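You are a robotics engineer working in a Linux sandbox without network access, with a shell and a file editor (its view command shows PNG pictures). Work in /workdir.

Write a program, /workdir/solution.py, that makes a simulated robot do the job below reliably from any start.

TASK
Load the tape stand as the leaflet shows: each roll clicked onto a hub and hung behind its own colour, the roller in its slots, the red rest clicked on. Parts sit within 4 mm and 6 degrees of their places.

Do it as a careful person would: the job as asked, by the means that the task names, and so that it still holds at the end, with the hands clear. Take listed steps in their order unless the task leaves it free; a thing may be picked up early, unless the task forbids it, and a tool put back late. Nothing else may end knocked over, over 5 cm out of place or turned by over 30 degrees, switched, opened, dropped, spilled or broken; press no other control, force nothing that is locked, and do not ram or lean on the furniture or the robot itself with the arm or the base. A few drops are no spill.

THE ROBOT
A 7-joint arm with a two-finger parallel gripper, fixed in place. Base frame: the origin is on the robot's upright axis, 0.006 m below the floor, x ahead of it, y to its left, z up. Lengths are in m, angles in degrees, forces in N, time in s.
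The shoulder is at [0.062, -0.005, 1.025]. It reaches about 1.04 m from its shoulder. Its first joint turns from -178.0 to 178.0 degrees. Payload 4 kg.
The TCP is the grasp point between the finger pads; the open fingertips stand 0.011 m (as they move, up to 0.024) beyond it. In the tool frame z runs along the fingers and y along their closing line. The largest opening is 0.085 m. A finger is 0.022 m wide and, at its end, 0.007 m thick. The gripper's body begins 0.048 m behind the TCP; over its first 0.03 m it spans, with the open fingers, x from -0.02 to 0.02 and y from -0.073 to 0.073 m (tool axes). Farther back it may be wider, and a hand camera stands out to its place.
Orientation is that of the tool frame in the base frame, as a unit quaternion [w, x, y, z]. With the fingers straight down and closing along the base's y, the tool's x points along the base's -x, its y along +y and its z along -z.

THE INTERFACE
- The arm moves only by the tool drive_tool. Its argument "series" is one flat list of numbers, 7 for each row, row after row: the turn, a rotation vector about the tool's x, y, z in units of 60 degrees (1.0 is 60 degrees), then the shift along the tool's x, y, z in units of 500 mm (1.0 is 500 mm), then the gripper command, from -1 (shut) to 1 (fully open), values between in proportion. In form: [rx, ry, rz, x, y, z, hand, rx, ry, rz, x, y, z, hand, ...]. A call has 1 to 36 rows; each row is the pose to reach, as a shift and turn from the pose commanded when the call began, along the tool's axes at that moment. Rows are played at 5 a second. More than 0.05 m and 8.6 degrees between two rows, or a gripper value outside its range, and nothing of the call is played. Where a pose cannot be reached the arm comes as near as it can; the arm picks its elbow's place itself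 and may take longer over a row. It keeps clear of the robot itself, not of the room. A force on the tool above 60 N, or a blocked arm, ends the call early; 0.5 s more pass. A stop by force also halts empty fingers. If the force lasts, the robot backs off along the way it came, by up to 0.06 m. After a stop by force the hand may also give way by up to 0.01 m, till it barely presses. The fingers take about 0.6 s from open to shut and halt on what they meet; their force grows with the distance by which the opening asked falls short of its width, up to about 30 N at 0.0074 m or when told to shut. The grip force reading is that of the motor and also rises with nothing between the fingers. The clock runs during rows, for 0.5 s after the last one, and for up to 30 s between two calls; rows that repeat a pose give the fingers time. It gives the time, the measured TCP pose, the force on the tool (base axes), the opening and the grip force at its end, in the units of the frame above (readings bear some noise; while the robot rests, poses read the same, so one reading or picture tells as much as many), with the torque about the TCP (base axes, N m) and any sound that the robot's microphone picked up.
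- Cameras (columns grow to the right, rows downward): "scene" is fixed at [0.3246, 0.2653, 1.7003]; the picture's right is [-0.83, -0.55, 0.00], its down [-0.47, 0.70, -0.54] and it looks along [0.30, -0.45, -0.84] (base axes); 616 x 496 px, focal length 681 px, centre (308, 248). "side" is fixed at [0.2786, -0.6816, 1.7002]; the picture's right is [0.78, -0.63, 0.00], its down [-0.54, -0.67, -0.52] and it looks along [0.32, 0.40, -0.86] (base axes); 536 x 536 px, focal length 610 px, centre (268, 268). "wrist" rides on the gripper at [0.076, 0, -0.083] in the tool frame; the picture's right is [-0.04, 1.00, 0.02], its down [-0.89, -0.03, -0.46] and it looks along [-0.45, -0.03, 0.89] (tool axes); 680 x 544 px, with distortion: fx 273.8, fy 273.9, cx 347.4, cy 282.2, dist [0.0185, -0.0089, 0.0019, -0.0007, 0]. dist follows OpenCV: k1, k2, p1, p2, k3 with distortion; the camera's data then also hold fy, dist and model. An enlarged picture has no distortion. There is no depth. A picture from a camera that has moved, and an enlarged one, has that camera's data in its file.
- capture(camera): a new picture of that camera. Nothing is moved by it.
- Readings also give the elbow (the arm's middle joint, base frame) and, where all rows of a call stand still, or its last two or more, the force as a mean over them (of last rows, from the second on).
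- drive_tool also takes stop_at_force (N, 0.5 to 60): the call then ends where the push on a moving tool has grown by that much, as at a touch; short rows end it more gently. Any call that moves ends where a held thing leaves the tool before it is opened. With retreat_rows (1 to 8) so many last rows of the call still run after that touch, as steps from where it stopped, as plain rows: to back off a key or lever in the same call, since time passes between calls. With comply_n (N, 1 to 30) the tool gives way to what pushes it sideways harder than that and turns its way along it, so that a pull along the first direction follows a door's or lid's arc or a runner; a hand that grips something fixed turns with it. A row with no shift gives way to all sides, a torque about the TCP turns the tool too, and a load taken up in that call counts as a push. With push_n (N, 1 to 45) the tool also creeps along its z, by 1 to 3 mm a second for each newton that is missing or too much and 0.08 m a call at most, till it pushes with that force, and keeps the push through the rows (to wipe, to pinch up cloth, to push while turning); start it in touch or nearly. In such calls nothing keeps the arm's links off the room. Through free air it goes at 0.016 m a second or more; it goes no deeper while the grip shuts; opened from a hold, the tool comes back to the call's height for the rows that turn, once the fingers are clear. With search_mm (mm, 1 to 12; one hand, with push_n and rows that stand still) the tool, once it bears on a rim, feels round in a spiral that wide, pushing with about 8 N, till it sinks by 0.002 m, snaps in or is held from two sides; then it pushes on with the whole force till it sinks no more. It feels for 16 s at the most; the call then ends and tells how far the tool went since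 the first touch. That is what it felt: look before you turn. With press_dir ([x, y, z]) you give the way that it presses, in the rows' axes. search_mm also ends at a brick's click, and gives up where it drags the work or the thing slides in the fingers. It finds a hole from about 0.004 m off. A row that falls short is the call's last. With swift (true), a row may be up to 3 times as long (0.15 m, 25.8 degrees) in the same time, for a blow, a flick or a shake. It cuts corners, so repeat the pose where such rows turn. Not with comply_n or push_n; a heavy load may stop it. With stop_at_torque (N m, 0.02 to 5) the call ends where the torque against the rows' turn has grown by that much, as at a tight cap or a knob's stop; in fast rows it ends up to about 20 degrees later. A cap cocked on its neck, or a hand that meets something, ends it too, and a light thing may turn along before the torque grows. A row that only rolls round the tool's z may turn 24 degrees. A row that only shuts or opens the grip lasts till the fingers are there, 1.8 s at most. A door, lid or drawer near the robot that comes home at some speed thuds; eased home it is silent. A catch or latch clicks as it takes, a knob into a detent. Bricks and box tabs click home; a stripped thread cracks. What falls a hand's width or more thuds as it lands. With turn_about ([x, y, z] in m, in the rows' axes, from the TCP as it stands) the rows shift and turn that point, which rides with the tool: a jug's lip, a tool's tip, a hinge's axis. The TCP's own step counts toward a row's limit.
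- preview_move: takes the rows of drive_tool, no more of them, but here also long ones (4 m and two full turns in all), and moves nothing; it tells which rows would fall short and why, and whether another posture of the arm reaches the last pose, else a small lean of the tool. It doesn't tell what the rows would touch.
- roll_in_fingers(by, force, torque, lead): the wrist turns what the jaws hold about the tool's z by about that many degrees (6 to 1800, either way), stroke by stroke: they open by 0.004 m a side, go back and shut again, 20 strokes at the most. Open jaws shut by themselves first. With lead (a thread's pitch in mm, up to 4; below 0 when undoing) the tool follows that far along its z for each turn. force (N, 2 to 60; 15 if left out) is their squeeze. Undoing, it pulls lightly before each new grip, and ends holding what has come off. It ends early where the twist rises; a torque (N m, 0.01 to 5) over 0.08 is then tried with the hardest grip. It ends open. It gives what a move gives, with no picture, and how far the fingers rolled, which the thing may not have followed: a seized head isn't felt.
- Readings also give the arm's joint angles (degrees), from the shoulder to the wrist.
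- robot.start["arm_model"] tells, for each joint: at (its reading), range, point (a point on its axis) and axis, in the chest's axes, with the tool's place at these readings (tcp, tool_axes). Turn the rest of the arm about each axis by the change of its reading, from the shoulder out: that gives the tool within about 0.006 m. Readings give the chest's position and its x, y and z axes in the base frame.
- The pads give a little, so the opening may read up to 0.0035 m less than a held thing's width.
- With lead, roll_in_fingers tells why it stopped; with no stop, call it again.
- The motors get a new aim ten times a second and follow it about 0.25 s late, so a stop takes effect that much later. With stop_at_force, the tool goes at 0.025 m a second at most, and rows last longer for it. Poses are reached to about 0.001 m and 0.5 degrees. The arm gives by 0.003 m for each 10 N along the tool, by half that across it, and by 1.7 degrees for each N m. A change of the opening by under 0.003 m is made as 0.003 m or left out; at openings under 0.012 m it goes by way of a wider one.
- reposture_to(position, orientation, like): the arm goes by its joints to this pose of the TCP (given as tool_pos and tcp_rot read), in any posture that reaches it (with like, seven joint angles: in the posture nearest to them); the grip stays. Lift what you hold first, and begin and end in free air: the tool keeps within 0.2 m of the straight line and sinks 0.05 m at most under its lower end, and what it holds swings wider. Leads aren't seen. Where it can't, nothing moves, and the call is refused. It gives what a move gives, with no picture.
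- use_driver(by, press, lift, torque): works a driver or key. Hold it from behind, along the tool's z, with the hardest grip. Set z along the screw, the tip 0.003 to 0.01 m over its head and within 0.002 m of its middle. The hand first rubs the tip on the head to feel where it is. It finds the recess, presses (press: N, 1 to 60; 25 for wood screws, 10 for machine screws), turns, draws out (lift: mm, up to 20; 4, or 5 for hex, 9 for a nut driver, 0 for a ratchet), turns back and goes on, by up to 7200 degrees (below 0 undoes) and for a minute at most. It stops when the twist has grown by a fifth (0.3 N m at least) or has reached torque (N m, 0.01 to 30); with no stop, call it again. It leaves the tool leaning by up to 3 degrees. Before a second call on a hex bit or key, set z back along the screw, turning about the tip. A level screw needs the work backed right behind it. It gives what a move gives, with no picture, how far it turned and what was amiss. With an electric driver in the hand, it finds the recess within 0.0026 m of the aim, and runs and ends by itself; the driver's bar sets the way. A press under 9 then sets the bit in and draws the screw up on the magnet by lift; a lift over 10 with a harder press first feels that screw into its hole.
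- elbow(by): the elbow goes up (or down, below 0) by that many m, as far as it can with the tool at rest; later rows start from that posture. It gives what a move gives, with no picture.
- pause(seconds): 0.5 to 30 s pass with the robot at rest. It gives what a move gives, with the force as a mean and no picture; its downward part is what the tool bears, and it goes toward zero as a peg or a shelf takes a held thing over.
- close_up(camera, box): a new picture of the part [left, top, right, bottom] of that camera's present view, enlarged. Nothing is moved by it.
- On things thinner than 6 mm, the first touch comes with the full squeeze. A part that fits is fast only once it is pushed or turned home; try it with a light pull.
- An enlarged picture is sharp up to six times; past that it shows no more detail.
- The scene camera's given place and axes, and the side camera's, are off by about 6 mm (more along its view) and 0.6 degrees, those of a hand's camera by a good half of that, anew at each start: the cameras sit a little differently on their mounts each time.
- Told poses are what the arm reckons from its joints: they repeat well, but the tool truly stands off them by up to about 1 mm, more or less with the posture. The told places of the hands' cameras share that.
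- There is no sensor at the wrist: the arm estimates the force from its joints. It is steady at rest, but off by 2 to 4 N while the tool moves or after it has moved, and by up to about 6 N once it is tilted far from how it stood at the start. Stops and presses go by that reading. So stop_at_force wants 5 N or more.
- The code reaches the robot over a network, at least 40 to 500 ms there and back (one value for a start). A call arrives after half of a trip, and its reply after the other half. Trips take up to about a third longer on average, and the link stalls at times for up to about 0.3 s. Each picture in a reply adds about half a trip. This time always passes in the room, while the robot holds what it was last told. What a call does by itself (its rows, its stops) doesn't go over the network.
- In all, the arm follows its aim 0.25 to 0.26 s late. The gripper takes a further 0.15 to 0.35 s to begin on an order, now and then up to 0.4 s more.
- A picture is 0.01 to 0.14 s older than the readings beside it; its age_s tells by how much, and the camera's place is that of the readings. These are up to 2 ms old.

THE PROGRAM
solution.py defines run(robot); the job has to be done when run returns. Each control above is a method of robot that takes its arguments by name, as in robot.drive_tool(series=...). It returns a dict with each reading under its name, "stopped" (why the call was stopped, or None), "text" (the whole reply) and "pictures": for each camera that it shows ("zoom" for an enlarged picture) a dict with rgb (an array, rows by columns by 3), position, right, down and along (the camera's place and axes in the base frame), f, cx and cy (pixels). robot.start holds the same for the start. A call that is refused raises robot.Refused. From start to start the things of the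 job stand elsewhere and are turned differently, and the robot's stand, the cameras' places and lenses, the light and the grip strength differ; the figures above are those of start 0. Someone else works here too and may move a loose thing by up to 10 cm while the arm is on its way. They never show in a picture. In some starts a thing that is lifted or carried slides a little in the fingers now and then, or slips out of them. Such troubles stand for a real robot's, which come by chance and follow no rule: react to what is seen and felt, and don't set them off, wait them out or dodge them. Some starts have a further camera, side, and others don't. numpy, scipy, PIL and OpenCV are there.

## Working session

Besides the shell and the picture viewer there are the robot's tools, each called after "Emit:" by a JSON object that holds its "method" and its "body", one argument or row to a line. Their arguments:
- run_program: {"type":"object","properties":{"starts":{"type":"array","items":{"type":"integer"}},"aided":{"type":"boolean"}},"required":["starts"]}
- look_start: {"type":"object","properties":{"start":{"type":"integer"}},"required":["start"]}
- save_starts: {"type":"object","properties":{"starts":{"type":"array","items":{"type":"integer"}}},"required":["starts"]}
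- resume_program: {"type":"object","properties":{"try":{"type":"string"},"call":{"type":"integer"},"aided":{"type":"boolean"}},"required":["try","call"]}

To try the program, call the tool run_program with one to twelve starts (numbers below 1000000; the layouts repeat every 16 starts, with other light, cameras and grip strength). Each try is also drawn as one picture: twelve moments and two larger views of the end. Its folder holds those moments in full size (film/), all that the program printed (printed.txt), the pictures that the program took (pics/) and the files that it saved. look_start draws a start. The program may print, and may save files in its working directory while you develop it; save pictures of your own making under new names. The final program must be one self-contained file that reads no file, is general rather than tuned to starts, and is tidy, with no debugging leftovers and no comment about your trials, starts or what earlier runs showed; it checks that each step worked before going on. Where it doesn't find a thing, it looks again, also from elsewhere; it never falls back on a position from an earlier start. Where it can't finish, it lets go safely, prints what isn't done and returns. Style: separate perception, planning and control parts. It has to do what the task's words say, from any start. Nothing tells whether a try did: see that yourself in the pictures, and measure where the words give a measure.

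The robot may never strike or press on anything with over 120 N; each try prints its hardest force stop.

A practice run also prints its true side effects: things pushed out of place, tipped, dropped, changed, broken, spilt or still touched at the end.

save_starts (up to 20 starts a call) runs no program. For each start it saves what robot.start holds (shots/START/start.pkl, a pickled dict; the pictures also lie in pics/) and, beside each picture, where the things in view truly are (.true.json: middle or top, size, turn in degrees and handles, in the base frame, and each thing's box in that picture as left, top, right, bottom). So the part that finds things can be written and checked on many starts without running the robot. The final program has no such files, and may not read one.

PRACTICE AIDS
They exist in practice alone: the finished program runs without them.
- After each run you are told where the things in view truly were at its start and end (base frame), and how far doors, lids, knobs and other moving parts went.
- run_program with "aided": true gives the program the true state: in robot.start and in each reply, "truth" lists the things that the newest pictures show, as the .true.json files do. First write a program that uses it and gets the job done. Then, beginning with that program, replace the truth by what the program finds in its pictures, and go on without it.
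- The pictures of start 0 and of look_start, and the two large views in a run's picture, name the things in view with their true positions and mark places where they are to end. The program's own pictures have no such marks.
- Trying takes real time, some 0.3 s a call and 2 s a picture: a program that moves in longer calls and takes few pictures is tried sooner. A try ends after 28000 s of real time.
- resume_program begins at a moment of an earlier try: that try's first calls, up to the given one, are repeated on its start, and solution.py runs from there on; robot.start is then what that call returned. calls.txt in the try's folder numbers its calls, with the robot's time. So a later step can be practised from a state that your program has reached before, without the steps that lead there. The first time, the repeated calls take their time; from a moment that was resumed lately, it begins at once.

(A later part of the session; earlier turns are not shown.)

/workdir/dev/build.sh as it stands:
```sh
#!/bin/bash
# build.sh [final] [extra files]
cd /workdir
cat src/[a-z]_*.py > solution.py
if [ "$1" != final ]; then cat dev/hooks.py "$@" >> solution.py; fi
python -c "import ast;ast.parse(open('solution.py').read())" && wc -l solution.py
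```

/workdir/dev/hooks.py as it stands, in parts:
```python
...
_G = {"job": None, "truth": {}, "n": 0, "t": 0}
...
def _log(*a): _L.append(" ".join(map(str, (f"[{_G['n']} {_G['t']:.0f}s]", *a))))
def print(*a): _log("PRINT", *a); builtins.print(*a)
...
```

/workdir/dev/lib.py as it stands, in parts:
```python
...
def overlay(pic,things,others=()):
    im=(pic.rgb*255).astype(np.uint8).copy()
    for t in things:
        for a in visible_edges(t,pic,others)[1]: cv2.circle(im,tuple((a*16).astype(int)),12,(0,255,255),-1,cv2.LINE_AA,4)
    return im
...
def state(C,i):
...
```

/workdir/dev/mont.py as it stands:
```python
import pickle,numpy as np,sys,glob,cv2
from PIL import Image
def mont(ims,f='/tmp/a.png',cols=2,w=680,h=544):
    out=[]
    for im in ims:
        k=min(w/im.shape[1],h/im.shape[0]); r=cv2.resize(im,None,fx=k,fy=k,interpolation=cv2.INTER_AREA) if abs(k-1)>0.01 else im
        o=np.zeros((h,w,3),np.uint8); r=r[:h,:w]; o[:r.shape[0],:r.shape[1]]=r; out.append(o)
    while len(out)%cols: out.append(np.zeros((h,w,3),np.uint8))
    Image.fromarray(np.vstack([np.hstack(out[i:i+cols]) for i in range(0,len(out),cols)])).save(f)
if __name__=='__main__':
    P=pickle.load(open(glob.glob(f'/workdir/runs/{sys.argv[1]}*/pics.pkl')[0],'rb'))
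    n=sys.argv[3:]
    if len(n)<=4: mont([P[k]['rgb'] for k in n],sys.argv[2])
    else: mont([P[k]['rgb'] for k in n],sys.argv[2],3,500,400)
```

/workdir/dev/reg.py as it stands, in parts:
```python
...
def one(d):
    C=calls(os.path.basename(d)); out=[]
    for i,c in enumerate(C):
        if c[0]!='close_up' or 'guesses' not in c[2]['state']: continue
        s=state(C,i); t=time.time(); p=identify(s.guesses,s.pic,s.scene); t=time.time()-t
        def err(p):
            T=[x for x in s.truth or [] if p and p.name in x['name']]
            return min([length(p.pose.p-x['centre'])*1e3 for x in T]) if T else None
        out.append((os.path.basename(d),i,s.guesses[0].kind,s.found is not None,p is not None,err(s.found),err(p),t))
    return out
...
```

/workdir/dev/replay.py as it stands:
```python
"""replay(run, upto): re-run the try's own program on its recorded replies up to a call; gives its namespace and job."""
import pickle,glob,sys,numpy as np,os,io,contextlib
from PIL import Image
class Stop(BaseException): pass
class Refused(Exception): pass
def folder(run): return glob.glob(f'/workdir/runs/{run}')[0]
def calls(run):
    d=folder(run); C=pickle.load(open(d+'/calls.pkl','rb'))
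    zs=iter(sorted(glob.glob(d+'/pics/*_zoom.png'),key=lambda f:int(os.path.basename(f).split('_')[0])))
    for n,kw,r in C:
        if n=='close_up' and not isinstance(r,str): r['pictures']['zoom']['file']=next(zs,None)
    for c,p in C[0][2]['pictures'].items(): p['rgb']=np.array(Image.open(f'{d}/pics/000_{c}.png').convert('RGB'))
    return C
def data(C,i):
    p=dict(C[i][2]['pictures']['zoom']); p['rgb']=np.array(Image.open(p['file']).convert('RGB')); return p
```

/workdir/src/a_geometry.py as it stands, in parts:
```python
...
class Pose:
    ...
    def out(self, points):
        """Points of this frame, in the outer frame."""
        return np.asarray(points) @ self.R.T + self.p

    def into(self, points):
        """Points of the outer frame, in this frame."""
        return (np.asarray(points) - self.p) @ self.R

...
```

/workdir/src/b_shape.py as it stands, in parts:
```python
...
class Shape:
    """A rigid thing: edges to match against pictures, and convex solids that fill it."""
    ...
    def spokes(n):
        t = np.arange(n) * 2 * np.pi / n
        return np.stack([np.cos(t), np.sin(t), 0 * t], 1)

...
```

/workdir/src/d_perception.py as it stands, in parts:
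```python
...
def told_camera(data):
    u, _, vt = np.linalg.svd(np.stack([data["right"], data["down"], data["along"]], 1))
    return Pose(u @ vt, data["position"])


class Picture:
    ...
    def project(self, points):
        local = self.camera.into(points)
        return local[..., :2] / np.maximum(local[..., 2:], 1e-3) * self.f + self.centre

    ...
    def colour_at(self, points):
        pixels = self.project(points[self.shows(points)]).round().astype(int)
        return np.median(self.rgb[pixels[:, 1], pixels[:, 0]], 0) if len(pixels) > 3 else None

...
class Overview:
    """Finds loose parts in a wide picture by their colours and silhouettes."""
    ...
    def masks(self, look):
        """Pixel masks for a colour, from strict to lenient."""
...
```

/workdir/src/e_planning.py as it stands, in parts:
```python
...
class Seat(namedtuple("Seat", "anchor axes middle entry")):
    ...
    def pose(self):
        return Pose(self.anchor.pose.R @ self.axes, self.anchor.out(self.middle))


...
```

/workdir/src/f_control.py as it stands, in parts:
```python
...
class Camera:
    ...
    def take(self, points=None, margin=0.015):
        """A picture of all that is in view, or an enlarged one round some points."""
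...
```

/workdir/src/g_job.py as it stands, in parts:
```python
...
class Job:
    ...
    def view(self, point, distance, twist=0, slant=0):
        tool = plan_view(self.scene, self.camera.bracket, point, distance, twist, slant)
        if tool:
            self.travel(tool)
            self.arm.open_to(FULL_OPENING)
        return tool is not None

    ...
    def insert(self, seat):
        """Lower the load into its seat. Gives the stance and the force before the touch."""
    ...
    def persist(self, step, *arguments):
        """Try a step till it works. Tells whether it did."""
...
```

```bash
cd /workdir && head -45 runs/014_start119/log.txt | cut -c1-200; cat dev/lib.py
```

```text
[10 15s] calib 2 sup 0.84 [ 633.7 -148.7  776.9] scale 0.9948 [-0.2  1.2 -0. ] [ 0.3 -0.3  0.1] worst 0.12
[14 25s] calib 3 sup 0.90 [ 636.1 -149.5  776.3] scale 0.9957 [-0.1 -1.2  0.3] [ 0.2 -0.2  0.1] worst 0.30
[18 34s] calib 4 sup 0.87 [ 635.9 -149.   771.7] scale 0.9971 [-0.4 -0.4  4.3] [ 0.3 -0.2  0. ] worst 0.48
[22 43s] calib 5 sup 0.84 [ 635.1 -147.5  768.2] scale 0.9957 [-1.6 -0.6  8.4] [ 0.3 -0.3  0.3] worst 0.51
[22 43s] === STEP pink
[27 53s] identify OK 3 sup 0.94 roll/green [ 83.  378.    9.5] tilt 0.0 hd 108.7 cpu 0.1
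[28 53s] identify OK 5 sup 0.55 hub/ [-45.8 192.   26.4] tilt 0.0 hd -120.9 cpu 1.3
[29 53s] identify OK 5 sup 0.71 hub/ [-45.9 361.   26.3] tilt 0.0 hd 0.6 cpu 1.6
[30 53s] identify OK 5 sup 0.63 hub/ [-46.  276.5  26.1] tilt 0.0 hd -166.9 cpu 1.7
[30 53s] surveyed ['green', 'hub', 'hub', 'hub'] cpu 7.2
[34 69s] surveyed ['green', 'hub', 'hub', 'hub'] cpu 0.8
[41 85s] identify no 2 sup 0.04 roller/ [160.3  85.6  -0.6] tilt 90.0 hd 90.1 cpu 0.5
[41 85s] surveyed ['green', 'hub', 'hub', 'hub'] cpu 1.3
[46 95s] identify no 2 sup -0.01 roller/ [155.1  99.9   4.9] tilt 91.2 hd 89.4 cpu 0.3
[46 95s] surveyed ['green', 'hub', 'hub', 'hub'] cpu 1.0
[50 101s] identify no 3 sup 0.15 roll/orange [-425.1   -6.6   -2.6] tilt 0.0 hd -159.5 cpu 0.4
[51 101s] identify no 2 sup -0.10 roller/ [-435.3  176.8   -0.3] tilt 90.0 hd -87.9 cpu 0.4
[51 101s] surveyed ['green', 'hub', 'hub', 'hub'] cpu 1.9
[55 106s] identify OK 3 sup 0.80 roll/pink [  69.7 -260.2   28.5] tilt 89.7 hd 16.9 cpu 1.2
[56 106s] identify OK 2 sup 0.84 roller/ [ -55.3 -279.7   13.8] tilt 90.0 hd 90.0 cpu 0.2
[57 106s] identify OK 4 sup 0.78 rest/ [  74.9 -278.8    7.9] tilt 90.0 hd -73.5 up 0.0 cpu 1.2
[57 106s] surveyed ['green', 'hub', 'hub', 'hub', 'pink', 'roller', 'rest'] cpu 4.2
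[57 106s] plan_grip cost 2.6 tilt 60 camhd 13 hold [ 5.7  0.  15.3] open 71 skew 0 q [-54.  66.  -0.  73. -86.  53. 131.] cpu 0.0
[62 121s] identify no 1 sup 0.11 roll/pink [  67.4 -266.2   37.4] tilt 89.6 hd 15.2 cpu 0.2
[62 121s] PRINT Trying again: the pink is not where it was.
[62 121s] === STEP pink
[69 133s] identify no 3 sup 0.43 roll/pink [  99.4 -358.5   28.7] tilt 90.0 hd 15.9 cpu 0.8
[69 133s] surveyed ['green', 'hub', 'hub', 'hub', 'roller', 'rest'] cpu 1.3
[73 142s] surveyed ['green', 'hub', 'hub', 'hub', 'roller', 'rest'] cpu 0.6
[79 155s] identify OK 3 sup 0.80 roll/pink [  54.1 -201.8   29.3] tilt 96.2 hd 16.9 cpu 1.0
[79 155s] surveyed ['green', 'hub', 'hub', 'hub', 'roller', 'rest', 'pink'] cpu 1.3
[79 155s] plan_grip cost 2.3 tilt 54 camhd 12 hold [ 5.7  0.  15.3] open 71 skew 0 q [-49.  59.  -0.  85. -86.  46. 133.] cpu 0.0
[86 174s] identify no 1 sup 0.11 roll/pink [  55.7 -206.2   28.5] tilt 96.1 hd 15.6 cpu 0.2
[86 174s] PRINT Trying again: the pink is not where it was.
[86 174s] === STEP pink
[93 185s] identify no 3 sup 0.34 roll/pink [  98.5 -356.6   28.2] tilt 90.0 hd 15.2 cpu 0.8
[93 185s] surveyed ['green', 'hub', 'hub', 'hub', 'roller', 'rest'] cpu 1.4
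[97 195s] surveyed ['green', 'hub', 'hub', 'hub', 'roller', 'rest'] cpu 0.3
[104 211s] identify no 3 sup 0.22 roll/pink [  53.5 -195.1   27.7] tilt 90.1 hd 13.2 cpu 0.6
[104 211s] surveyed ['green', 'hub', 'hub', 'hub', 'roller', 'rest'] cpu 1.0
[109 220s] identify no 3 sup 0.10 roll/orange [-412.4 -476.9   16.5] tilt 90.0 hd 176.3 cpu 0.5
[109 220s] surveyed ['green', 'hub', 'hub', 'hub', 'roller', 'rest'] cpu 0.9
[113 224s] identify OK 3 sup 0.83 roll/pink [  76.9 -284.5   28.5] tilt 89.7 hd 16.9 cpu 0.1
[113 224s] surveyed ['green', 'hub', 'hub', 'hub', 'roller', 'rest', 'pink'] cpu 1.0
[113 224s] plan_grip cost 2.6 tilt 60 camhd 13 hold [ 5.7  0.  15.3] open 71 skew 0 q [-55.  69.  -0.  67. -82.  54. 126.] cpu 0.0
import glob,pickle,time,sys
for f in sorted(glob.glob('/workdir/src/[a-z]_*.py')): exec(compile(open(f).read(),f,'exec'))
from mont import mont
np.set_printoptions(precision=4,suppress=True,linewidth=170)
def overlay(pic,things,others=()):
    im=(pic.rgb*255).astype(np.uint8).copy()
    for t in things:
        for a in visible_edges(t,pic,others)[1]: cv2.circle(im,tuple((a*16).astype(int)),12,(0,255,255),-1,cv2.LINE_AA,4)
    return im
def tool_of(r): q=r['tcp_rot']; return Pose(Rotation.from_quat([*q[1:],q[0]]).as_matrix(),r['tool_pos'])

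from replay import calls,data
def P4(M): return Pose(M[:3,:3],M[:3,3])
class St: pass
def state(C,i):
    "picture, scene, load as the program had them at call i"
    s=C[i][2]['state']; o=St(); o.pic=Picture(data(C,i),P4(s['br']),P4(s['cor']),s['opening']); o.tool=P4(s['tool']); o.opening=s['opening']; o.who=s['who']; o.truth=C[i][2].get('truth'); o.br=P4(s['br']); o.scene=o.load=o.held=None
    if s['scene']:
        d=s['scene']; sc=o.scene=Scene(Thing(STAND,P4(d['stand']),d['scale']),list(TAPE_COLOURS)); mk=lambda t: sc.part(t[0],t[1],P4(t[2]))
        sc.loose=[mk(t) for t in d['loose']]; sc.placed={mk(t).name:mk(t) for t in d['placed']}; sc.clicked=d['mounted']
        o.guesses=[mk(t) for t in s.get('guesses',[])]; o.found=s.get('found') and mk(s['found'])
        if s['load']: o.load=mk(s['load']); o.held=o.load.at(o.tool@o.load.pose)
    return o
```

View /workdir/runs/014_start119/film.png

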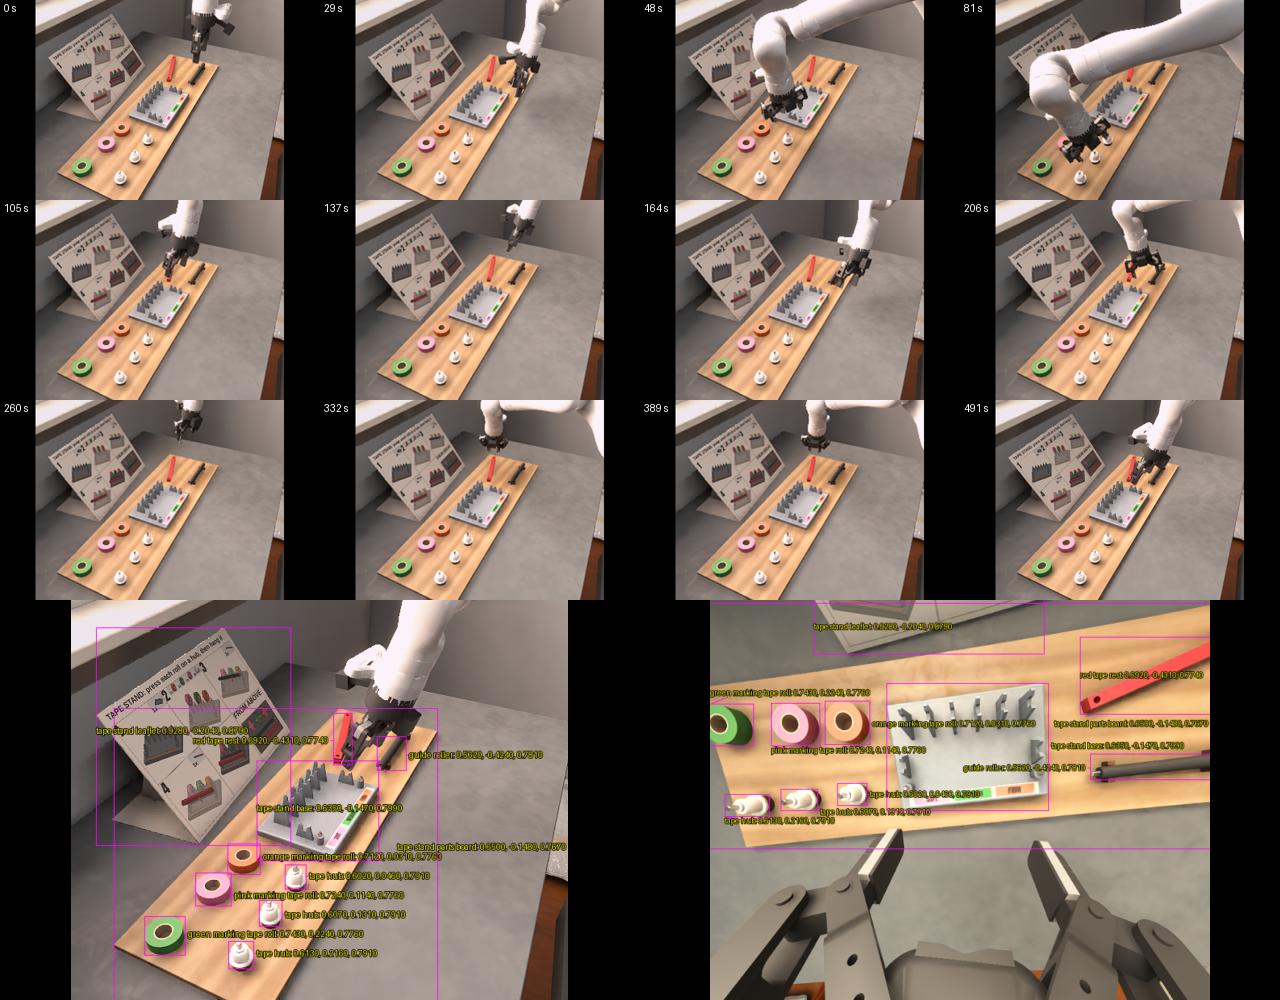

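```bash
cd /workdir/dev && cat > /tmp/t.py <<'EOF'
import sys; sys.path.insert(0,'/workdir/dev')
from lib import *
C=calls('014_start119'); s=state(C,26); ov=Overview(s.pic,s.scene)
ims=[(s.pic.rgb*255).astype(np.uint8)]
for look in ('pink','orange'):
    m=ov.masks(look); ims.append(np.dstack([m[0]*255,m[1]*255,ov.usable*90]).astype(np.uint8))
for n,p in dict(pink=(0.724,0.114,0.7855),orange=(0.712,0.031,0.7855),green=(0.743,0.224,0.7855),wood=(0.66,0.1,0.767)).items():
    px=s.pic.project(np.array(p)+0.021*Shape.spokes(12)).round().astype(int)
    raw=np.median(s.pic.rgb[px[:,1],px[:,0]],0); c=np.median(ov.rgb[px[:,1],px[:,0]],0)
    print(n,raw,c,c[0]/c[1],cv2.cvtColor(c[None,None],cv2.COLOR_RGB2HSV))
s2=state(C,55); ims.append(overlay(s2.pic,[s2.found]))
mont(ims,cols=2,w=600,h=450)
EOF
python /tmp/t.py
```

```text
pink [1.     0.7686 0.8588] [0.6859 0.5866 0.5849] 1.1693827 [[[1.0059 0.1473 0.6859]]]
orange [1.     0.6725 0.4784] [0.6862 0.5127 0.3266] 1.3384206 [[[31.0479  0.524   0.6862]]]
green [0.6294 0.8176 0.502 ] [0.4332 0.6234 0.3439] 0.6948264 [[[100.839    0.4484   0.6234]]]
wood [1.     0.7431 0.5451] [0.6858 0.5662 0.3728] 1.2113214 [[[37.0679  0.4564  0.6858]]]
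```

View /tmp/a.png

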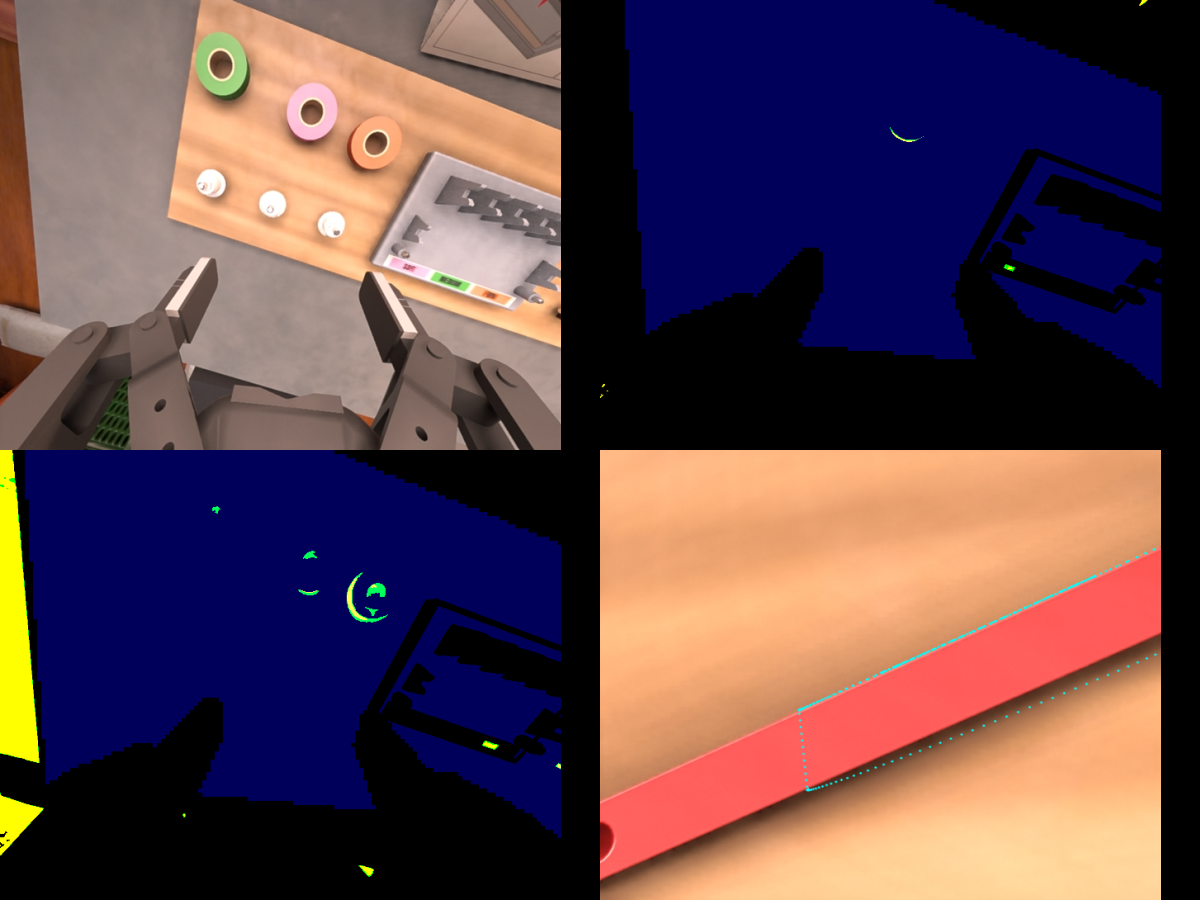

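Emit:
{"method": "save_starts", "body": {
  "starts": [2005,2021,2037,2053,2069,2085,2101,2117,2133,2149,2007,2023,2039,2055,2071,2087,2103,2119,2135,2151]
}}

```text
shots/2005: start.pkl, pics/000_scene.true.json, pics/000_wrist.true.json, pics/000_side.true.json
shots/2021: start.pkl, pics/000_scene.true.json, pics/000_wrist.true.json, pics/000_side.true.json
shots/2037: start.pkl, pics/000_scene.true.json, pics/000_wrist.true.json, pics/000_side.true.json
shots/2053: start.pkl, pics/000_scene.true.json, pics/000_wrist.true.json, pics/000_side.true.json
shots/2069: start.pkl, pics/000_scene.true.json, pics/000_wrist.true.json, pics/000_side.true.json
shots/2085: start.pkl, pics/000_scene.true.json, pics/000_wrist.true.json, pics/000_side.true.json
shots/2101: start.pkl, pics/000_scene.true.json, pics/000_wrist.true.json, pics/000_side.true.json
shots/2117: start.pkl, pics/000_scene.true.json, pics/000_wrist.true.json, pics/000_side.true.json
shots/2133: start.pkl, pics/000_scene.true.json, pics/000_wrist.true.json, pics/000_side.true.json
shots/2149: start.pkl, pics/000_scene.true.json, pics/000_wrist.true.json, pics/000_side.true.json
shots/2007: start.pkl, pics/000_scene.true.json, pics/000_wrist.true.json, pics/000_side.true.json
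shots/2023: start.pkl, pics/000_scene.true.json, pics/000_wrist.true.json, pics/000_side.true.json
shots/2039: start.pkl, pics/000_scene.true.json, pics/000_wrist.true.json, pics/000_side.true.json
shots/2055: start.pkl, pics/000_scene.true.json, pics/000_wrist.true.json, pics/000_side.true.json
shots/2071: start.pkl, pics/000_scene.true.json, pics/000_wrist.true.json, pics/000_side.true.json
shots/2087: start.pkl, pics/000_scene.true.json, pics/000_wrist.true.json, pics/000_side.true.json
shots/2103: start.pkl, pics/000_scene.true.json, pics/000_wrist.true.json, pics/000_side.true.json
shots/2119: start.pkl, pics/000_scene.true.json, pics/000_wrist.true.json, pics/000_side.true.json
shots/2135: start.pkl, pics/000_scene.true.json, pics/000_wrist.true.json, pics/000_side.true.json
shots/2151: start.pkl, pics/000_scene.true.json, pics/000_wrist.true.json, pics/000_side.true.json
```

```bash
cd /workdir/dev && cat replay.py reg.py && cat > /tmp/t.py <<'EOF'
import sys; sys.path.insert(0,'/workdir/dev')
from lib import *
import os
np.set_printoptions(precision=2)
seen=set()
for d in sorted(glob.glob('/workdir/runs/*'),reverse=True):
    n=os.path.basename(d)
    if n.split('_')[1] in seen or not os.path.exists(d+'/calls.pkl'): continue
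    try:
        C=calls(n); out={}
        for i,c in enumerate(C):
            if c[0]=='close_up' and isinstance(c[2],dict) and c[2].get('state',{}).get('found'):
                f=c[2]['state']['found']
                if f[0]=='roll' and f[1] not in out:
                    s=state(C,i); out[f[1]]=s.pic.colour_at(s.found.out(22*Shape.spokes(24)+(0,0,9.5*np.sign(s.found.pose.z[2]))))
                    if f[1]=='green': out['wood']=s.pic.colour_at(s.found.pose.p+0.045*Shape.spokes(24)-(0,0,.009))
        if out: seen.add(n.split('_')[1]); print(n[9:],*[f"{k[0]}{out.get(k)}" for k in ('wood','pink','orange','green')])
    except Exception as e: print(n,repr(e)[:50])
EOF
python /tmp/t.py
```

```text
"""replay(run, upto): re-run the try's own program on its recorded replies up to a call; gives its namespace and job."""
import pickle,glob,sys,numpy as np,os,io,contextlib
from PIL import Image
class Stop(BaseException): pass
class Refused(Exception): pass
def folder(run): return glob.glob(f'/workdir/runs/{run}')[0]
def calls(run):
    d=folder(run); C=pickle.load(open(d+'/calls.pkl','rb'))
    zs=iter(sorted(glob.glob(d+'/pics/*_zoom.png'),key=lambda f:int(os.path.basename(f).split('_')[0])))
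    for n,kw,r in C:
        if n=='close_up' and not isinstance(r,str): r['pictures']['zoom']['file']=next(zs,None)
    for c,p in C[0][2]['pictures'].items(): p['rgb']=np.array(Image.open(f'{d}/pics/000_{c}.png').convert('RGB'))
    return C
def data(C,i):
    p=dict(C[i][2]['pictures']['zoom']); p['rgb']=np.array(Image.open(p['file']).convert('RGB')); return p
# regression of identify on recorded pictures
import sys; sys.path.insert(0,'/workdir/dev')
from lib import *
import glob,os
from multiprocessing import Pool
def one(d):
    C=calls(os.path.basename(d)); out=[]
    for i,c in enumerate(C):
        if c[0]!='close_up' or 'guesses' not in c[2]['state']: continue
        s=state(C,i); t=time.time(); p=identify(s.guesses,s.pic,s.scene); t=time.time()-t
        def err(p):
            T=[x for x in s.truth or [] if p and p.name in x['name']]
            return min([length(p.pose.p-x['centre'])*1e3 for x in T]) if T else None
        out.append((os.path.basename(d),i,s.guesses[0].kind,s.found is not None,p is not None,err(s.found),err(p),t))
    return out
R=sum(Pool(4).map(one,sorted(sum([glob.glob('/workdir/runs/'+a+'*') for a in sys.argv[1:]],[]))),[])
for r in R:
    if r[3]!=r[4] or (r[6] or 0)>3.5 or r[7]>5: print(r)
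for k in SHAPES:
    e=[(r[5],r[6]) for r in R if r[2]==k and r[5] and r[6]]
    if e: print(k,len(e),np.mean(e,0),np.max(e,0))
124 w[0.27 0.22 0.13] p[0.56 0.29 0.4 ] o[0.58 0.28 0.07] g[0.13 0.32 0.15]
122 w[0.54 0.46 0.29] p[0.8  0.45 0.5 ] o[0.83 0.42 0.07] g[0.28 0.56 0.29]
121 w[0.64 0.48 0.3 ] p[0.95 0.47 0.58] o[1.   0.48 0.14] g[0.33 0.67 0.32]
120 w[0.5 0.4 0.3] p[0.74 0.42 0.51] o[0.68 0.37 0.25] g[0.32 0.54 0.31]
119 w[0.89 0.64 0.49] p[0.9  0.54 0.4 ] o[1.   0.64 0.45] g[0.62 0.81 0.49]
118 w[0.35 0.25 0.15] p[0.78 0.37 0.45] o[0.78 0.35 0.12] g[0.21 0.38 0.19]
117 w[0.59 0.45 0.31] p[1.   0.53 0.59] o[1.   0.55 0.29] g[0.38 0.58 0.32]
116 w[0.34 0.25 0.18] p[0.77 0.37 0.5 ] o[0.63 0.27 0.12] g[0.22 0.39 0.23]
115 w[0.34 0.3  0.22] p[0.47 0.27 0.33] o[0.55 0.3  0.15] g[0.19 0.38 0.21]
114 w[0.66 0.55 0.37] p[0.95 0.6  0.62] o[0.93 0.54 0.27] g[0.45 0.67 0.39]
113 w[0.51 0.39 0.31] p[0.63 0.33 0.42] o[0.91 0.48 0.28] g[0.31 0.48 0.31]
112 w[0.39 0.29 0.19] p[0.62 0.29 0.35] o[0.74 0.34 0.14] g[0.23 0.42 0.23]
111 w[0.56 0.46 0.33] p[0.75 0.39 0.48] o[1.   0.57 0.25] g[0.35 0.64 0.36]
110 w[0.24 0.2  0.15] p[0.49 0.26 0.38] o[0.63 0.33 0.2 ] g[0.15 0.29 0.15]
109 w[0.62 0.45 0.35] p[0.99 0.51 0.55] o[0.96 0.47 0.17] g[0.39 0.65 0.37]
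108 w[0.54 0.39 0.29] p[1.   0.58 0.74] o[0.9  0.44 0.23] g[0.34 0.51 0.32]
107 w[0.38 0.33 0.23] p[0.71 0.44 0.52] o[0.61 0.34 0.13] g[0.21 0.42 0.25]
106 w[0.45 0.33 0.24] p[0.63 0.29 0.4 ] o[0.52 0.21 0.07] g[0.22 0.43 0.23]
105 w[0.36 0.26 0.18] p[0.81 0.39 0.5 ] o[0.82 0.37 0.19] g[0.25 0.36 0.2 ]
104 w[0.65 0.47 0.33] p[1.   0.52 0.66] o[0.95 0.39 0.18] g[0.37 0.63 0.33]
103 w[0.53 0.43 0.31] p[0.7  0.39 0.44] o[0.57 0.29 0.11] g[0.31 0.53 0.33]
102 w[0.42 0.36 0.24] p[0.95 0.55 0.69] o[0.92 0.49 0.22] g[0.26 0.52 0.28]
101 w[0.65 0.56 0.43] p[0.98 0.57 0.68] o[0.98 0.59 0.29] g[0.39 0.69 0.48]
100 w[0.35 0.29 0.2 ] p[0.71 0.38 0.48] o[0.69 0.35 0.15] g[0.22 0.41 0.24]
9 w[0.61 0.5  0.35] p[1.   0.65 0.76] o[1.   0.58 0.32] g[0.38 0.64 0.37]
6 w[0.63 0.49 0.36] p[1.   0.65 0.76] o[1.   0.65 0.41] g[0.45 0.64 0.4 ]
5 w[0.55 0.42 0.25] p[0.95 0.51 0.54] o[0.95 0.48 0.16] g[0.29 0.56 0.28]
3 w[0.65 0.55 0.39] p[0.93 0.54 0.62] o[0.97 0.56 0.27] g[0.38 0.65 0.4 ]
12 w[0.38 0.31 0.23] p[0.74 0.44 0.53] o[0.73 0.39 0.22] g[0.24 0.42 0.24]
1 w[0.43 0.36 0.28] p[0.53 0.28 0.37] o[0.85 0.44 0.2 ] g[0.23 0.46 0.28]
7 w[0.53 0.45 0.34] p[0.81 0.5  0.59] o[0.76 0.44 0.25] g[0.32 0.57 0.36]
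39 w[0.66 0.59 0.42] p[0.85 0.56 0.62] o[0.95 0.59 0.3 ] g[0.41 0.72 0.45]
32 w[0.45 0.37 0.28] p[0.52 0.28 0.36] o[0.75 0.39 0.23] g[0.23 0.41 0.24]
23 w[0.59 0.51 0.33] p[0.91 0.51 0.6 ] o[0.75 0.4  0.11] g[0.3  0.67 0.37]
20 w[0.77 0.61 0.46] p[1.   0.62 0.79] o[1.   0.56 0.32] g[0.49 0.76 0.49]
18 w[0.62 0.49 0.32] p[0.93 0.51 0.55] o[1.   0.51 0.23] g[0.39 0.62 0.33]
```

```bash
cd /workdir/dev && cat > /tmp/t.py <<'EOF'
import sys; sys.path.insert(0,'/workdir/dev')
from lib import *
import os
from PIL import Image
R=[]
for f in glob.glob('/workdir/shots/*/pics/000_wrist.png')+glob.glob('/workdir/runs/01[34]*/pics/000_wrist.png'):
    im=np.array(Image.open(f).convert('RGB')); a=cv2.GaussianBlur(im.astype(np.float32)/255,(0,0),2)
    R.append((np.percentile(a[:300,:,0],90),np.mean(a),(a[:300].max(2)>.98).mean(),f.split('/')[3],im))
R.sort(key=lambda r:-r[0]); print(len(R))
for r in R[:10]+R[-3:]: print(np.round(r[:3],2),r[3])
mont([r[4] for r in R[:7]+R[-1:]],cols=4,w=320,h=256)
C=calls('014_start119')
for i,c in enumerate(C[:60]):
    if c[0]=='close_up':
        im=data(C,i)['rgb']/255; print(i,c[1]['box'],im.mean().round(2),(im.max(2)>.99).mean().round(2))
EOF
python /tmp/t.py
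```

```text
70
[0.99 0.51 0.12] 014_start119
[0.94 0.53 0.03] 2023
[0.93 0.5  0.  ] 2101
[0.91 0.49 0.02] 014_start121
[0.89 0.51 0.  ] 2007
[0.82 0.42 0.01] 2135
[0.8  0.48 0.  ] 2119
[0.8  0.54 0.  ] 2055
[0.8  0.41 0.  ] 013_start109
[0.79 0.54 0.  ] 013_start108
[0.5  0.32 0.  ] 28
[0.46 0.31 0.  ] 013_start110
[0.45 0.37 0.  ] 014_start120
5 [0, 0, 680, 544] 0.48 0.04
6 [448, 0, 607, 135] 0.51 0.01
7 [341, 126, 513, 267] 0.78 0.66
10 [198, 64, 501, 328] 0.71 0.41
14 [227, 63, 493, 367] 0.7 0.39
18 [166, 35, 527, 318] 0.75 0.34
22 [225, 65, 454, 358] 0.67 0.23
26 [0, 0, 680, 544] 0.54 0.09
27 [211, 18, 325, 141] 0.6 0.06
28 [342, 213, 456, 326] 0.75 0.7
29 [198, 163, 311, 277] 0.68 0.16
30 [272, 188, 385, 302] 0.68 0.09
34 [0, 0, 680, 544] 0.5 0.06
40 [0, 0, 680, 544] 0.56 0.14
41 [266, 0, 393, 113] 0.59 0.07
45 [0, 0, 680, 544] 0.45 0.05
46 [566, 212, 680, 342] 0.61 0.19
49 [0, 0, 680, 544] 0.57 0.14
50 [375, 342, 489, 456] 0.36 0.05
51 [249, 297, 402, 411] 0.42 0.02
54 [0, 0, 680, 544] 0.59 0.18
55 [554, 22, 680, 139] 0.66 0.51
56 [492, 163, 680, 276] 0.64 0.28
57 [486, 0, 680, 165] 0.71 0.76
```

View /tmp/a.png

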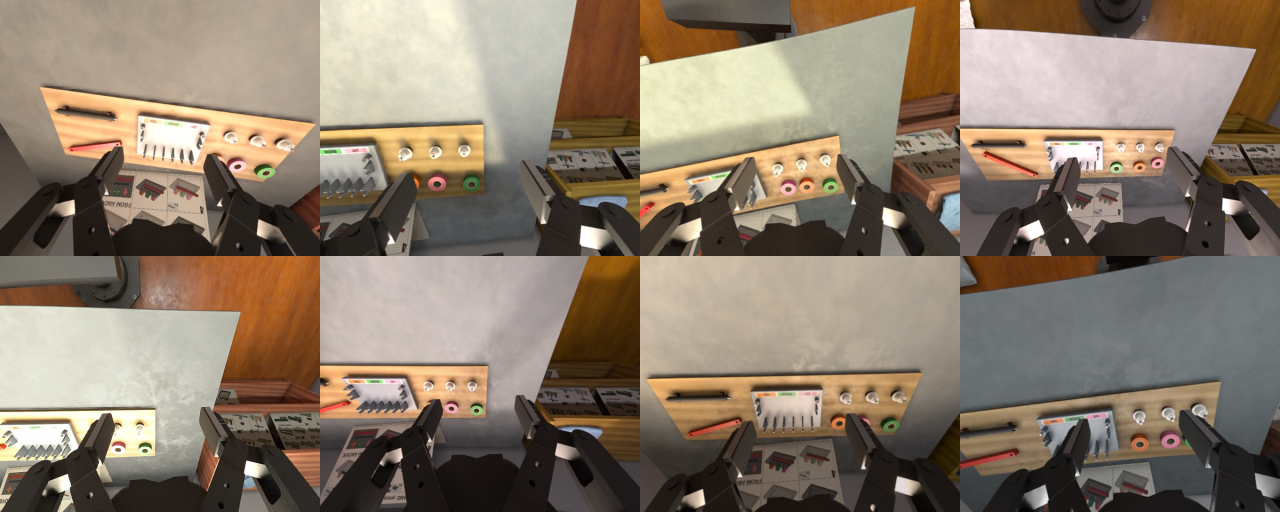

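Emit:
{"method": "save_starts", "body": {
  "starts": [3000,3001,3002,3003,3004,3005,3006,3007,3008,3009,3010,3011,3012,3013,3014,3015,3016,3017,3018,3019]
}}

```text
shots/3000: start.pkl, pics/000_scene.true.json, pics/000_wrist.true.json, pics/000_side.true.json
shots/3001: start.pkl, pics/000_scene.true.json, pics/000_wrist.true.json, pics/000_side.true.json
shots/3002: start.pkl, pics/000_scene.true.json, pics/000_wrist.true.json, pics/000_side.true.json
shots/3003: start.pkl, pics/000_scene.true.json, pics/000_wrist.true.json, pics/000_side.true.json
shots/3004: start.pkl, pics/000_scene.true.json, pics/000_wrist.true.json, pics/000_side.true.json
shots/3005: start.pkl, pics/000_scene.true.json, pics/000_wrist.true.json, pics/000_side.true.json
shots/3006: start.pkl, pics/000_scene.true.json, pics/000_wrist.true.json, pics/000_side.true.json
shots/3007: start.pkl, pics/000_scene.true.json, pics/000_wrist.true.json, pics/000_side.true.json
shots/3008: start.pkl, pics/000_scene.true.json, pics/000_wrist.true.json, pics/000_side.true.json
shots/3009: start.pkl, pics/000_scene.true.json, pics/000_wrist.true.json, pics/000_side.true.json
shots/3010: start.pkl, pics/000_scene.true.json, pics/000_wrist.true.json, pics/000_side.true.json
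shots/3011: start.pkl, pics/000_scene.true.json, pics/000_wrist.true.json, pics/000_side.true.json
shots/3012: start.pkl, pics/000_scene.true.json, pics/000_wrist.true.json, pics/000_side.true.json
shots/3013: start.pkl, pics/000_scene.true.json, pics/000_wrist.true.json, pics/000_side.true.json
shots/3014: start.pkl, pics/000_scene.true.json, pics/000_wrist.true.json, pics/000_side.true.json
shots/3015: start.pkl, pics/000_scene.true.json, pics/000_wrist.true.json, pics/000_side.true.json
shots/3016: start.pkl, pics/000_scene.true.json, pics/000_wrist.true.json, pics/000_side.true.json
shots/3017: start.pkl, pics/000_scene.true.json, pics/000_wrist.true.json, pics/000_side.true.json
shots/3018: start.pkl, pics/000_scene.true.json, pics/000_wrist.true.json, pics/000_side.true.json
shots/3019: start.pkl, pics/000_scene.true.json, pics/000_wrist.true.json, pics/000_side.true.json
```

Emit:
{"method": "save_starts", "body": {
  "starts": [3020,3021,3022,3023,3024,3025,3026,3027,3028,3029,3030,3031,3032,3033,3034,3035,3036,3037,3038,3039]
}}

```text
shots/3020: start.pkl, pics/000_scene.true.json, pics/000_wrist.true.json, pics/000_side.true.json
shots/3021: start.pkl, pics/000_scene.true.json, pics/000_wrist.true.json, pics/000_side.true.json
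shots/3022: start.pkl, pics/000_scene.true.json, pics/000_wrist.true.json, pics/000_side.true.json
shots/3023: start.pkl, pics/000_scene.true.json, pics/000_wrist.true.json, pics/000_side.true.json
shots/3024: start.pkl, pics/000_scene.true.json, pics/000_wrist.true.json, pics/000_side.true.json
shots/3025: start.pkl, pics/000_scene.true.json, pics/000_wrist.true.json, pics/000_side.true.json
shots/3026: start.pkl, pics/000_scene.true.json, pics/000_wrist.true.json, pics/000_side.true.json
shots/3027: start.pkl, pics/000_scene.true.json, pics/000_wrist.true.json, pics/000_side.true.json
shots/3028: start.pkl, pics/000_scene.true.json, pics/000_wrist.true.json, pics/000_side.true.json
shots/3029: start.pkl, pics/000_scene.true.json, pics/000_wrist.true.json, pics/000_side.true.json
shots/3030: start.pkl, pics/000_scene.true.json, pics/000_wrist.true.json, pics/000_side.true.json
shots/3031: start.pkl, pics/000_scene.true.json, pics/000_wrist.true.json, pics/000_side.true.json
shots/3032: start.pkl, pics/000_scene.true.json, pics/000_wrist.true.json, pics/000_side.true.json
shots/3033: start.pkl, pics/000_scene.true.json, pics/000_wrist.true.json, pics/000_side.true.json
shots/3034: start.pkl, pics/000_scene.true.json, pics/000_wrist.true.json, pics/000_side.true.json
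shots/3035: start.pkl, pics/000_scene.true.json, pics/000_wrist.true.json, pics/000_side.true.json
shots/3036: start.pkl, pics/000_scene.true.json, pics/000_wrist.true.json, pics/000_side.true.json
shots/3037: start.pkl, pics/000_scene.true.json, pics/000_wrist.true.json, pics/000_side.true.json
shots/3038: start.pkl, pics/000_scene.true.json, pics/000_wrist.true.json, pics/000_side.true.json
shots/3039: start.pkl, pics/000_scene.true.json, pics/000_wrist.true.json, pics/000_side.true.json
```

Emit:
{"method": "save_starts", "body": {
  "starts": [3040,3041,3042,3043,3044,3045,3046,3047,3048,3049,3050,3051,3052,3053,3054,3055,3056,3057,3058,3059]
}}

```text
shots/3040: start.pkl, pics/000_scene.true.json, pics/000_wrist.true.json, pics/000_side.true.json
shots/3041: start.pkl, pics/000_scene.true.json, pics/000_wrist.true.json, pics/000_side.true.json
shots/3042: start.pkl, pics/000_scene.true.json, pics/000_wrist.true.json, pics/000_side.true.json
shots/3043: start.pkl, pics/000_scene.true.json, pics/000_wrist.true.json, pics/000_side.true.json
shots/3044: start.pkl, pics/000_scene.true.json, pics/000_wrist.true.json, pics/000_side.true.json
shots/3045: start.pkl, pics/000_scene.true.json, pics/000_wrist.true.json, pics/000_side.true.json
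shots/3046: start.pkl, pics/000_scene.true.json, pics/000_wrist.true.json, pics/000_side.true.json
shots/3047: start.pkl, pics/000_scene.true.json, pics/000_wrist.true.json, pics/000_side.true.json
shots/3048: start.pkl, pics/000_scene.true.json, pics/000_wrist.true.json, pics/000_side.true.json
shots/3049: start.pkl, pics/000_scene.true.json, pics/000_wrist.true.json, pics/000_side.true.json
shots/3050: start.pkl, pics/000_scene.true.json, pics/000_wrist.true.json, pics/000_side.true.json
shots/3051: start.pkl, pics/000_scene.true.json, pics/000_wrist.true.json, pics/000_side.true.json
shots/3052: start.pkl, pics/000_scene.true.json, pics/000_wrist.true.json, pics/000_side.true.json
shots/3053: start.pkl, pics/000_scene.true.json, pics/000_wrist.true.json, pics/000_side.true.json
shots/3054: start.pkl, pics/000_scene.true.json, pics/000_wrist.true.json, pics/000_side.true.json
shots/3055: start.pkl, pics/000_scene.true.json, pics/000_wrist.true.json, pics/000_side.true.json
shots/3056: start.pkl, pics/000_scene.true.json, pics/000_wrist.true.json, pics/000_side.true.json
shots/3057: start.pkl, pics/000_scene.true.json, pics/000_wrist.true.json, pics/000_side.true.json
shots/3058: start.pkl, pics/000_scene.true.json, pics/000_wrist.true.json, pics/000_side.true.json
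shots/3059: start.pkl, pics/000_scene.true.json, pics/000_wrist.true.json, pics/000_side.true.json
```

Emit:
{"method": "save_starts", "body": {
  "starts": [3060,3061,3062,3063,3064,3065,3066,3067,3068,3069,3070,3071,3072,3073,3074,3075,3076,3077,3078,3079]
}}

```text
shots/3060: start.pkl, pics/000_scene.true.json, pics/000_wrist.true.json, pics/000_side.true.json
shots/3061: start.pkl, pics/000_scene.true.json, pics/000_wrist.true.json, pics/000_side.true.json
shots/3062: start.pkl, pics/000_scene.true.json, pics/000_wrist.true.json, pics/000_side.true.json
shots/3063: start.pkl, pics/000_scene.true.json, pics/000_wrist.true.json, pics/000_side.true.json
shots/3064: start.pkl, pics/000_scene.true.json, pics/000_wrist.true.json, pics/000_side.true.json
shots/3065: start.pkl, pics/000_scene.true.json, pics/000_wrist.true.json, pics/000_side.true.json
shots/3066: start.pkl, pics/000_scene.true.json, pics/000_wrist.true.json, pics/000_side.true.json
shots/3067: start.pkl, pics/000_scene.true.json, pics/000_wrist.true.json, pics/000_side.true.json
shots/3068: start.pkl, pics/000_scene.true.json, pics/000_wrist.true.json, pics/000_side.true.json
shots/3069: start.pkl, pics/000_scene.true.json, pics/000_wrist.true.json, pics/000_side.true.json
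shots/3070: start.pkl, pics/000_scene.true.json, pics/000_wrist.true.json, pics/000_side.true.json
shots/3071: start.pkl, pics/000_scene.true.json, pics/000_wrist.true.json, pics/000_side.true.json
shots/3072: start.pkl, pics/000_scene.true.json, pics/000_wrist.true.json, pics/000_side.true.json
shots/3073: start.pkl, pics/000_scene.true.json, pics/000_wrist.true.json, pics/000_side.true.json
shots/3074: start.pkl, pics/000_scene.true.json, pics/000_wrist.true.json, pics/000_side.true.json
shots/3075: start.pkl, pics/000_scene.true.json, pics/000_wrist.true.json, pics/000_side.true.json
shots/3076: start.pkl, pics/000_scene.true.json, pics/000_wrist.true.json, pics/000_side.true.json
shots/3077: start.pkl, pics/000_scene.true.json, pics/000_wrist.true.json, pics/000_side.true.json
shots/3078: start.pkl, pics/000_scene.true.json, pics/000_wrist.true.json, pics/000_side.true.json
shots/3079: start.pkl, pics/000_scene.true.json, pics/000_wrist.true.json, pics/000_side.true.json
```

```bash
cd /workdir/dev && cat > bright.py <<'EOF'
import sys; sys.path.insert(0,'/workdir/dev')
from lib import *
import os,json
from PIL import Image
np.set_printoptions(precision=2)
R=[]
for d in glob.glob('/workdir/shots/*'):
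    st=pickle.load(open(d+'/start.pkl','rb')); p=st['pictures']['wrist']; im=np.asarray(p['rgb'])
    T=json.load(open(d+'/pics/000_scene.true.json')); T=T if isinstance(T,list) else T['things']
    rolls=np.array([t['centre'] for t in T if 'tape roll' in t['name']]); hubs=np.array([t['centre'] for t in T if 'hub' in t['name']])
    if not len(rolls) or not len(hubs): continue
    pts=np.array([(r+h)/2 for r in rolls for h in hubs]); pts[:,2]=rolls[0,2]-.009
    loc=told_camera(p).into(pts); px=(loc[:,:2]/loc[:,2:]*p['f']+(p['cx'],p['cy'])).round().astype(int)
    px=px[(px>0).all(1)&(px<im.shape[1::-1]).all(1)]
    c=im[px[:,1],px[:,0]]/255; c=c[c[:,0]>1.2*c[:,2]]; c=c[c[:,0]>.25]
    if len(c)<3: continue
    m=px.mean(0).astype(int); x=np.clip(m[0]-190,0,im.shape[1]-320); y=np.clip(m[1]-70,0,400)
    R.append((np.median(c,0),int(os.path.basename(d)),im[y:y+140,x:x+320]))
R.sort(key=lambda r:-r[0].sum()); print(len(R))
for r in R[:12]+R[-4:]: print(r[0],r[1],r[1]%16)
mont([r[2] for r in R[:12]+R[-4:]],cols=4,w=320,h=140)
EOF
python bright.py
```

```text
120
[1.   0.95 0.76] 2071 7
[1.   0.96 0.74] 3032 8
[0.99 0.94 0.75] 3022 14
[0.99 0.89 0.75] 15 15
[1.   0.9  0.69] 3007 15
[0.94 0.93 0.66] 3046 6
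[0.99 0.86 0.65] 3044 4
[0.98 0.79 0.72] 44 12
[0.94 0.87 0.68] 3067 11
[0.98 0.82 0.67] 3057 1
[1.   0.87 0.53] 3015 7
[0.96 0.8  0.64] 2087 7
[0.52 0.42 0.31] 1003 11
[0.49 0.37 0.27] 17 1
[0.35 0.3  0.27] 3056 0
[0.32 0.27 0.25] 3017 9
```

View /tmp/a.png

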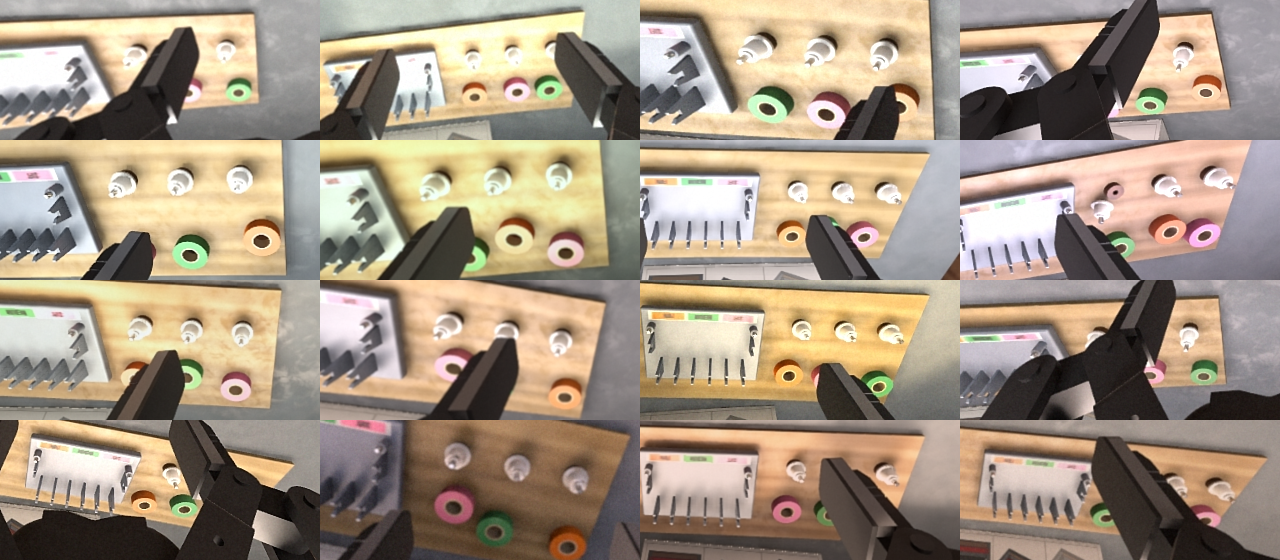

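```bash
cd /workdir && cat > dev/looks.py <<'EOF'

# ---------------- looks only ----------------
def _do(j):
    if not j.persist(j.measure_stand): return print("no stand")
    sc = j.scene; _log("label", sc.bay_colours)
    for spot, angles in ((j.SPOTS[0], j.SEARCH_ANGLES), (j.SPOTS[1], j.SEARCH_ANGLES[:2])):
        for k, how in enumerate(angles):
            if j.view(sc.stand.out((*spot, 0)), 0.28, *how):
                j.camera.take()
                for t in list(_G["truth"]) if k == 0 else []:
                    if any(w in t["name"] for w in (("hub", "tape roll") if spot[1] > 0 else ("roller", "rest"))):
                        j.camera.take(np.array([t["centre"]]), 0.05 if spot[1] > 0 else 0.115)
                        j.robot.calls[-1][2]["state"]["about"] = t
Job.do = _do
EOF
dev/build.sh dev/looks.py
```

```text
2030 solution.py
```

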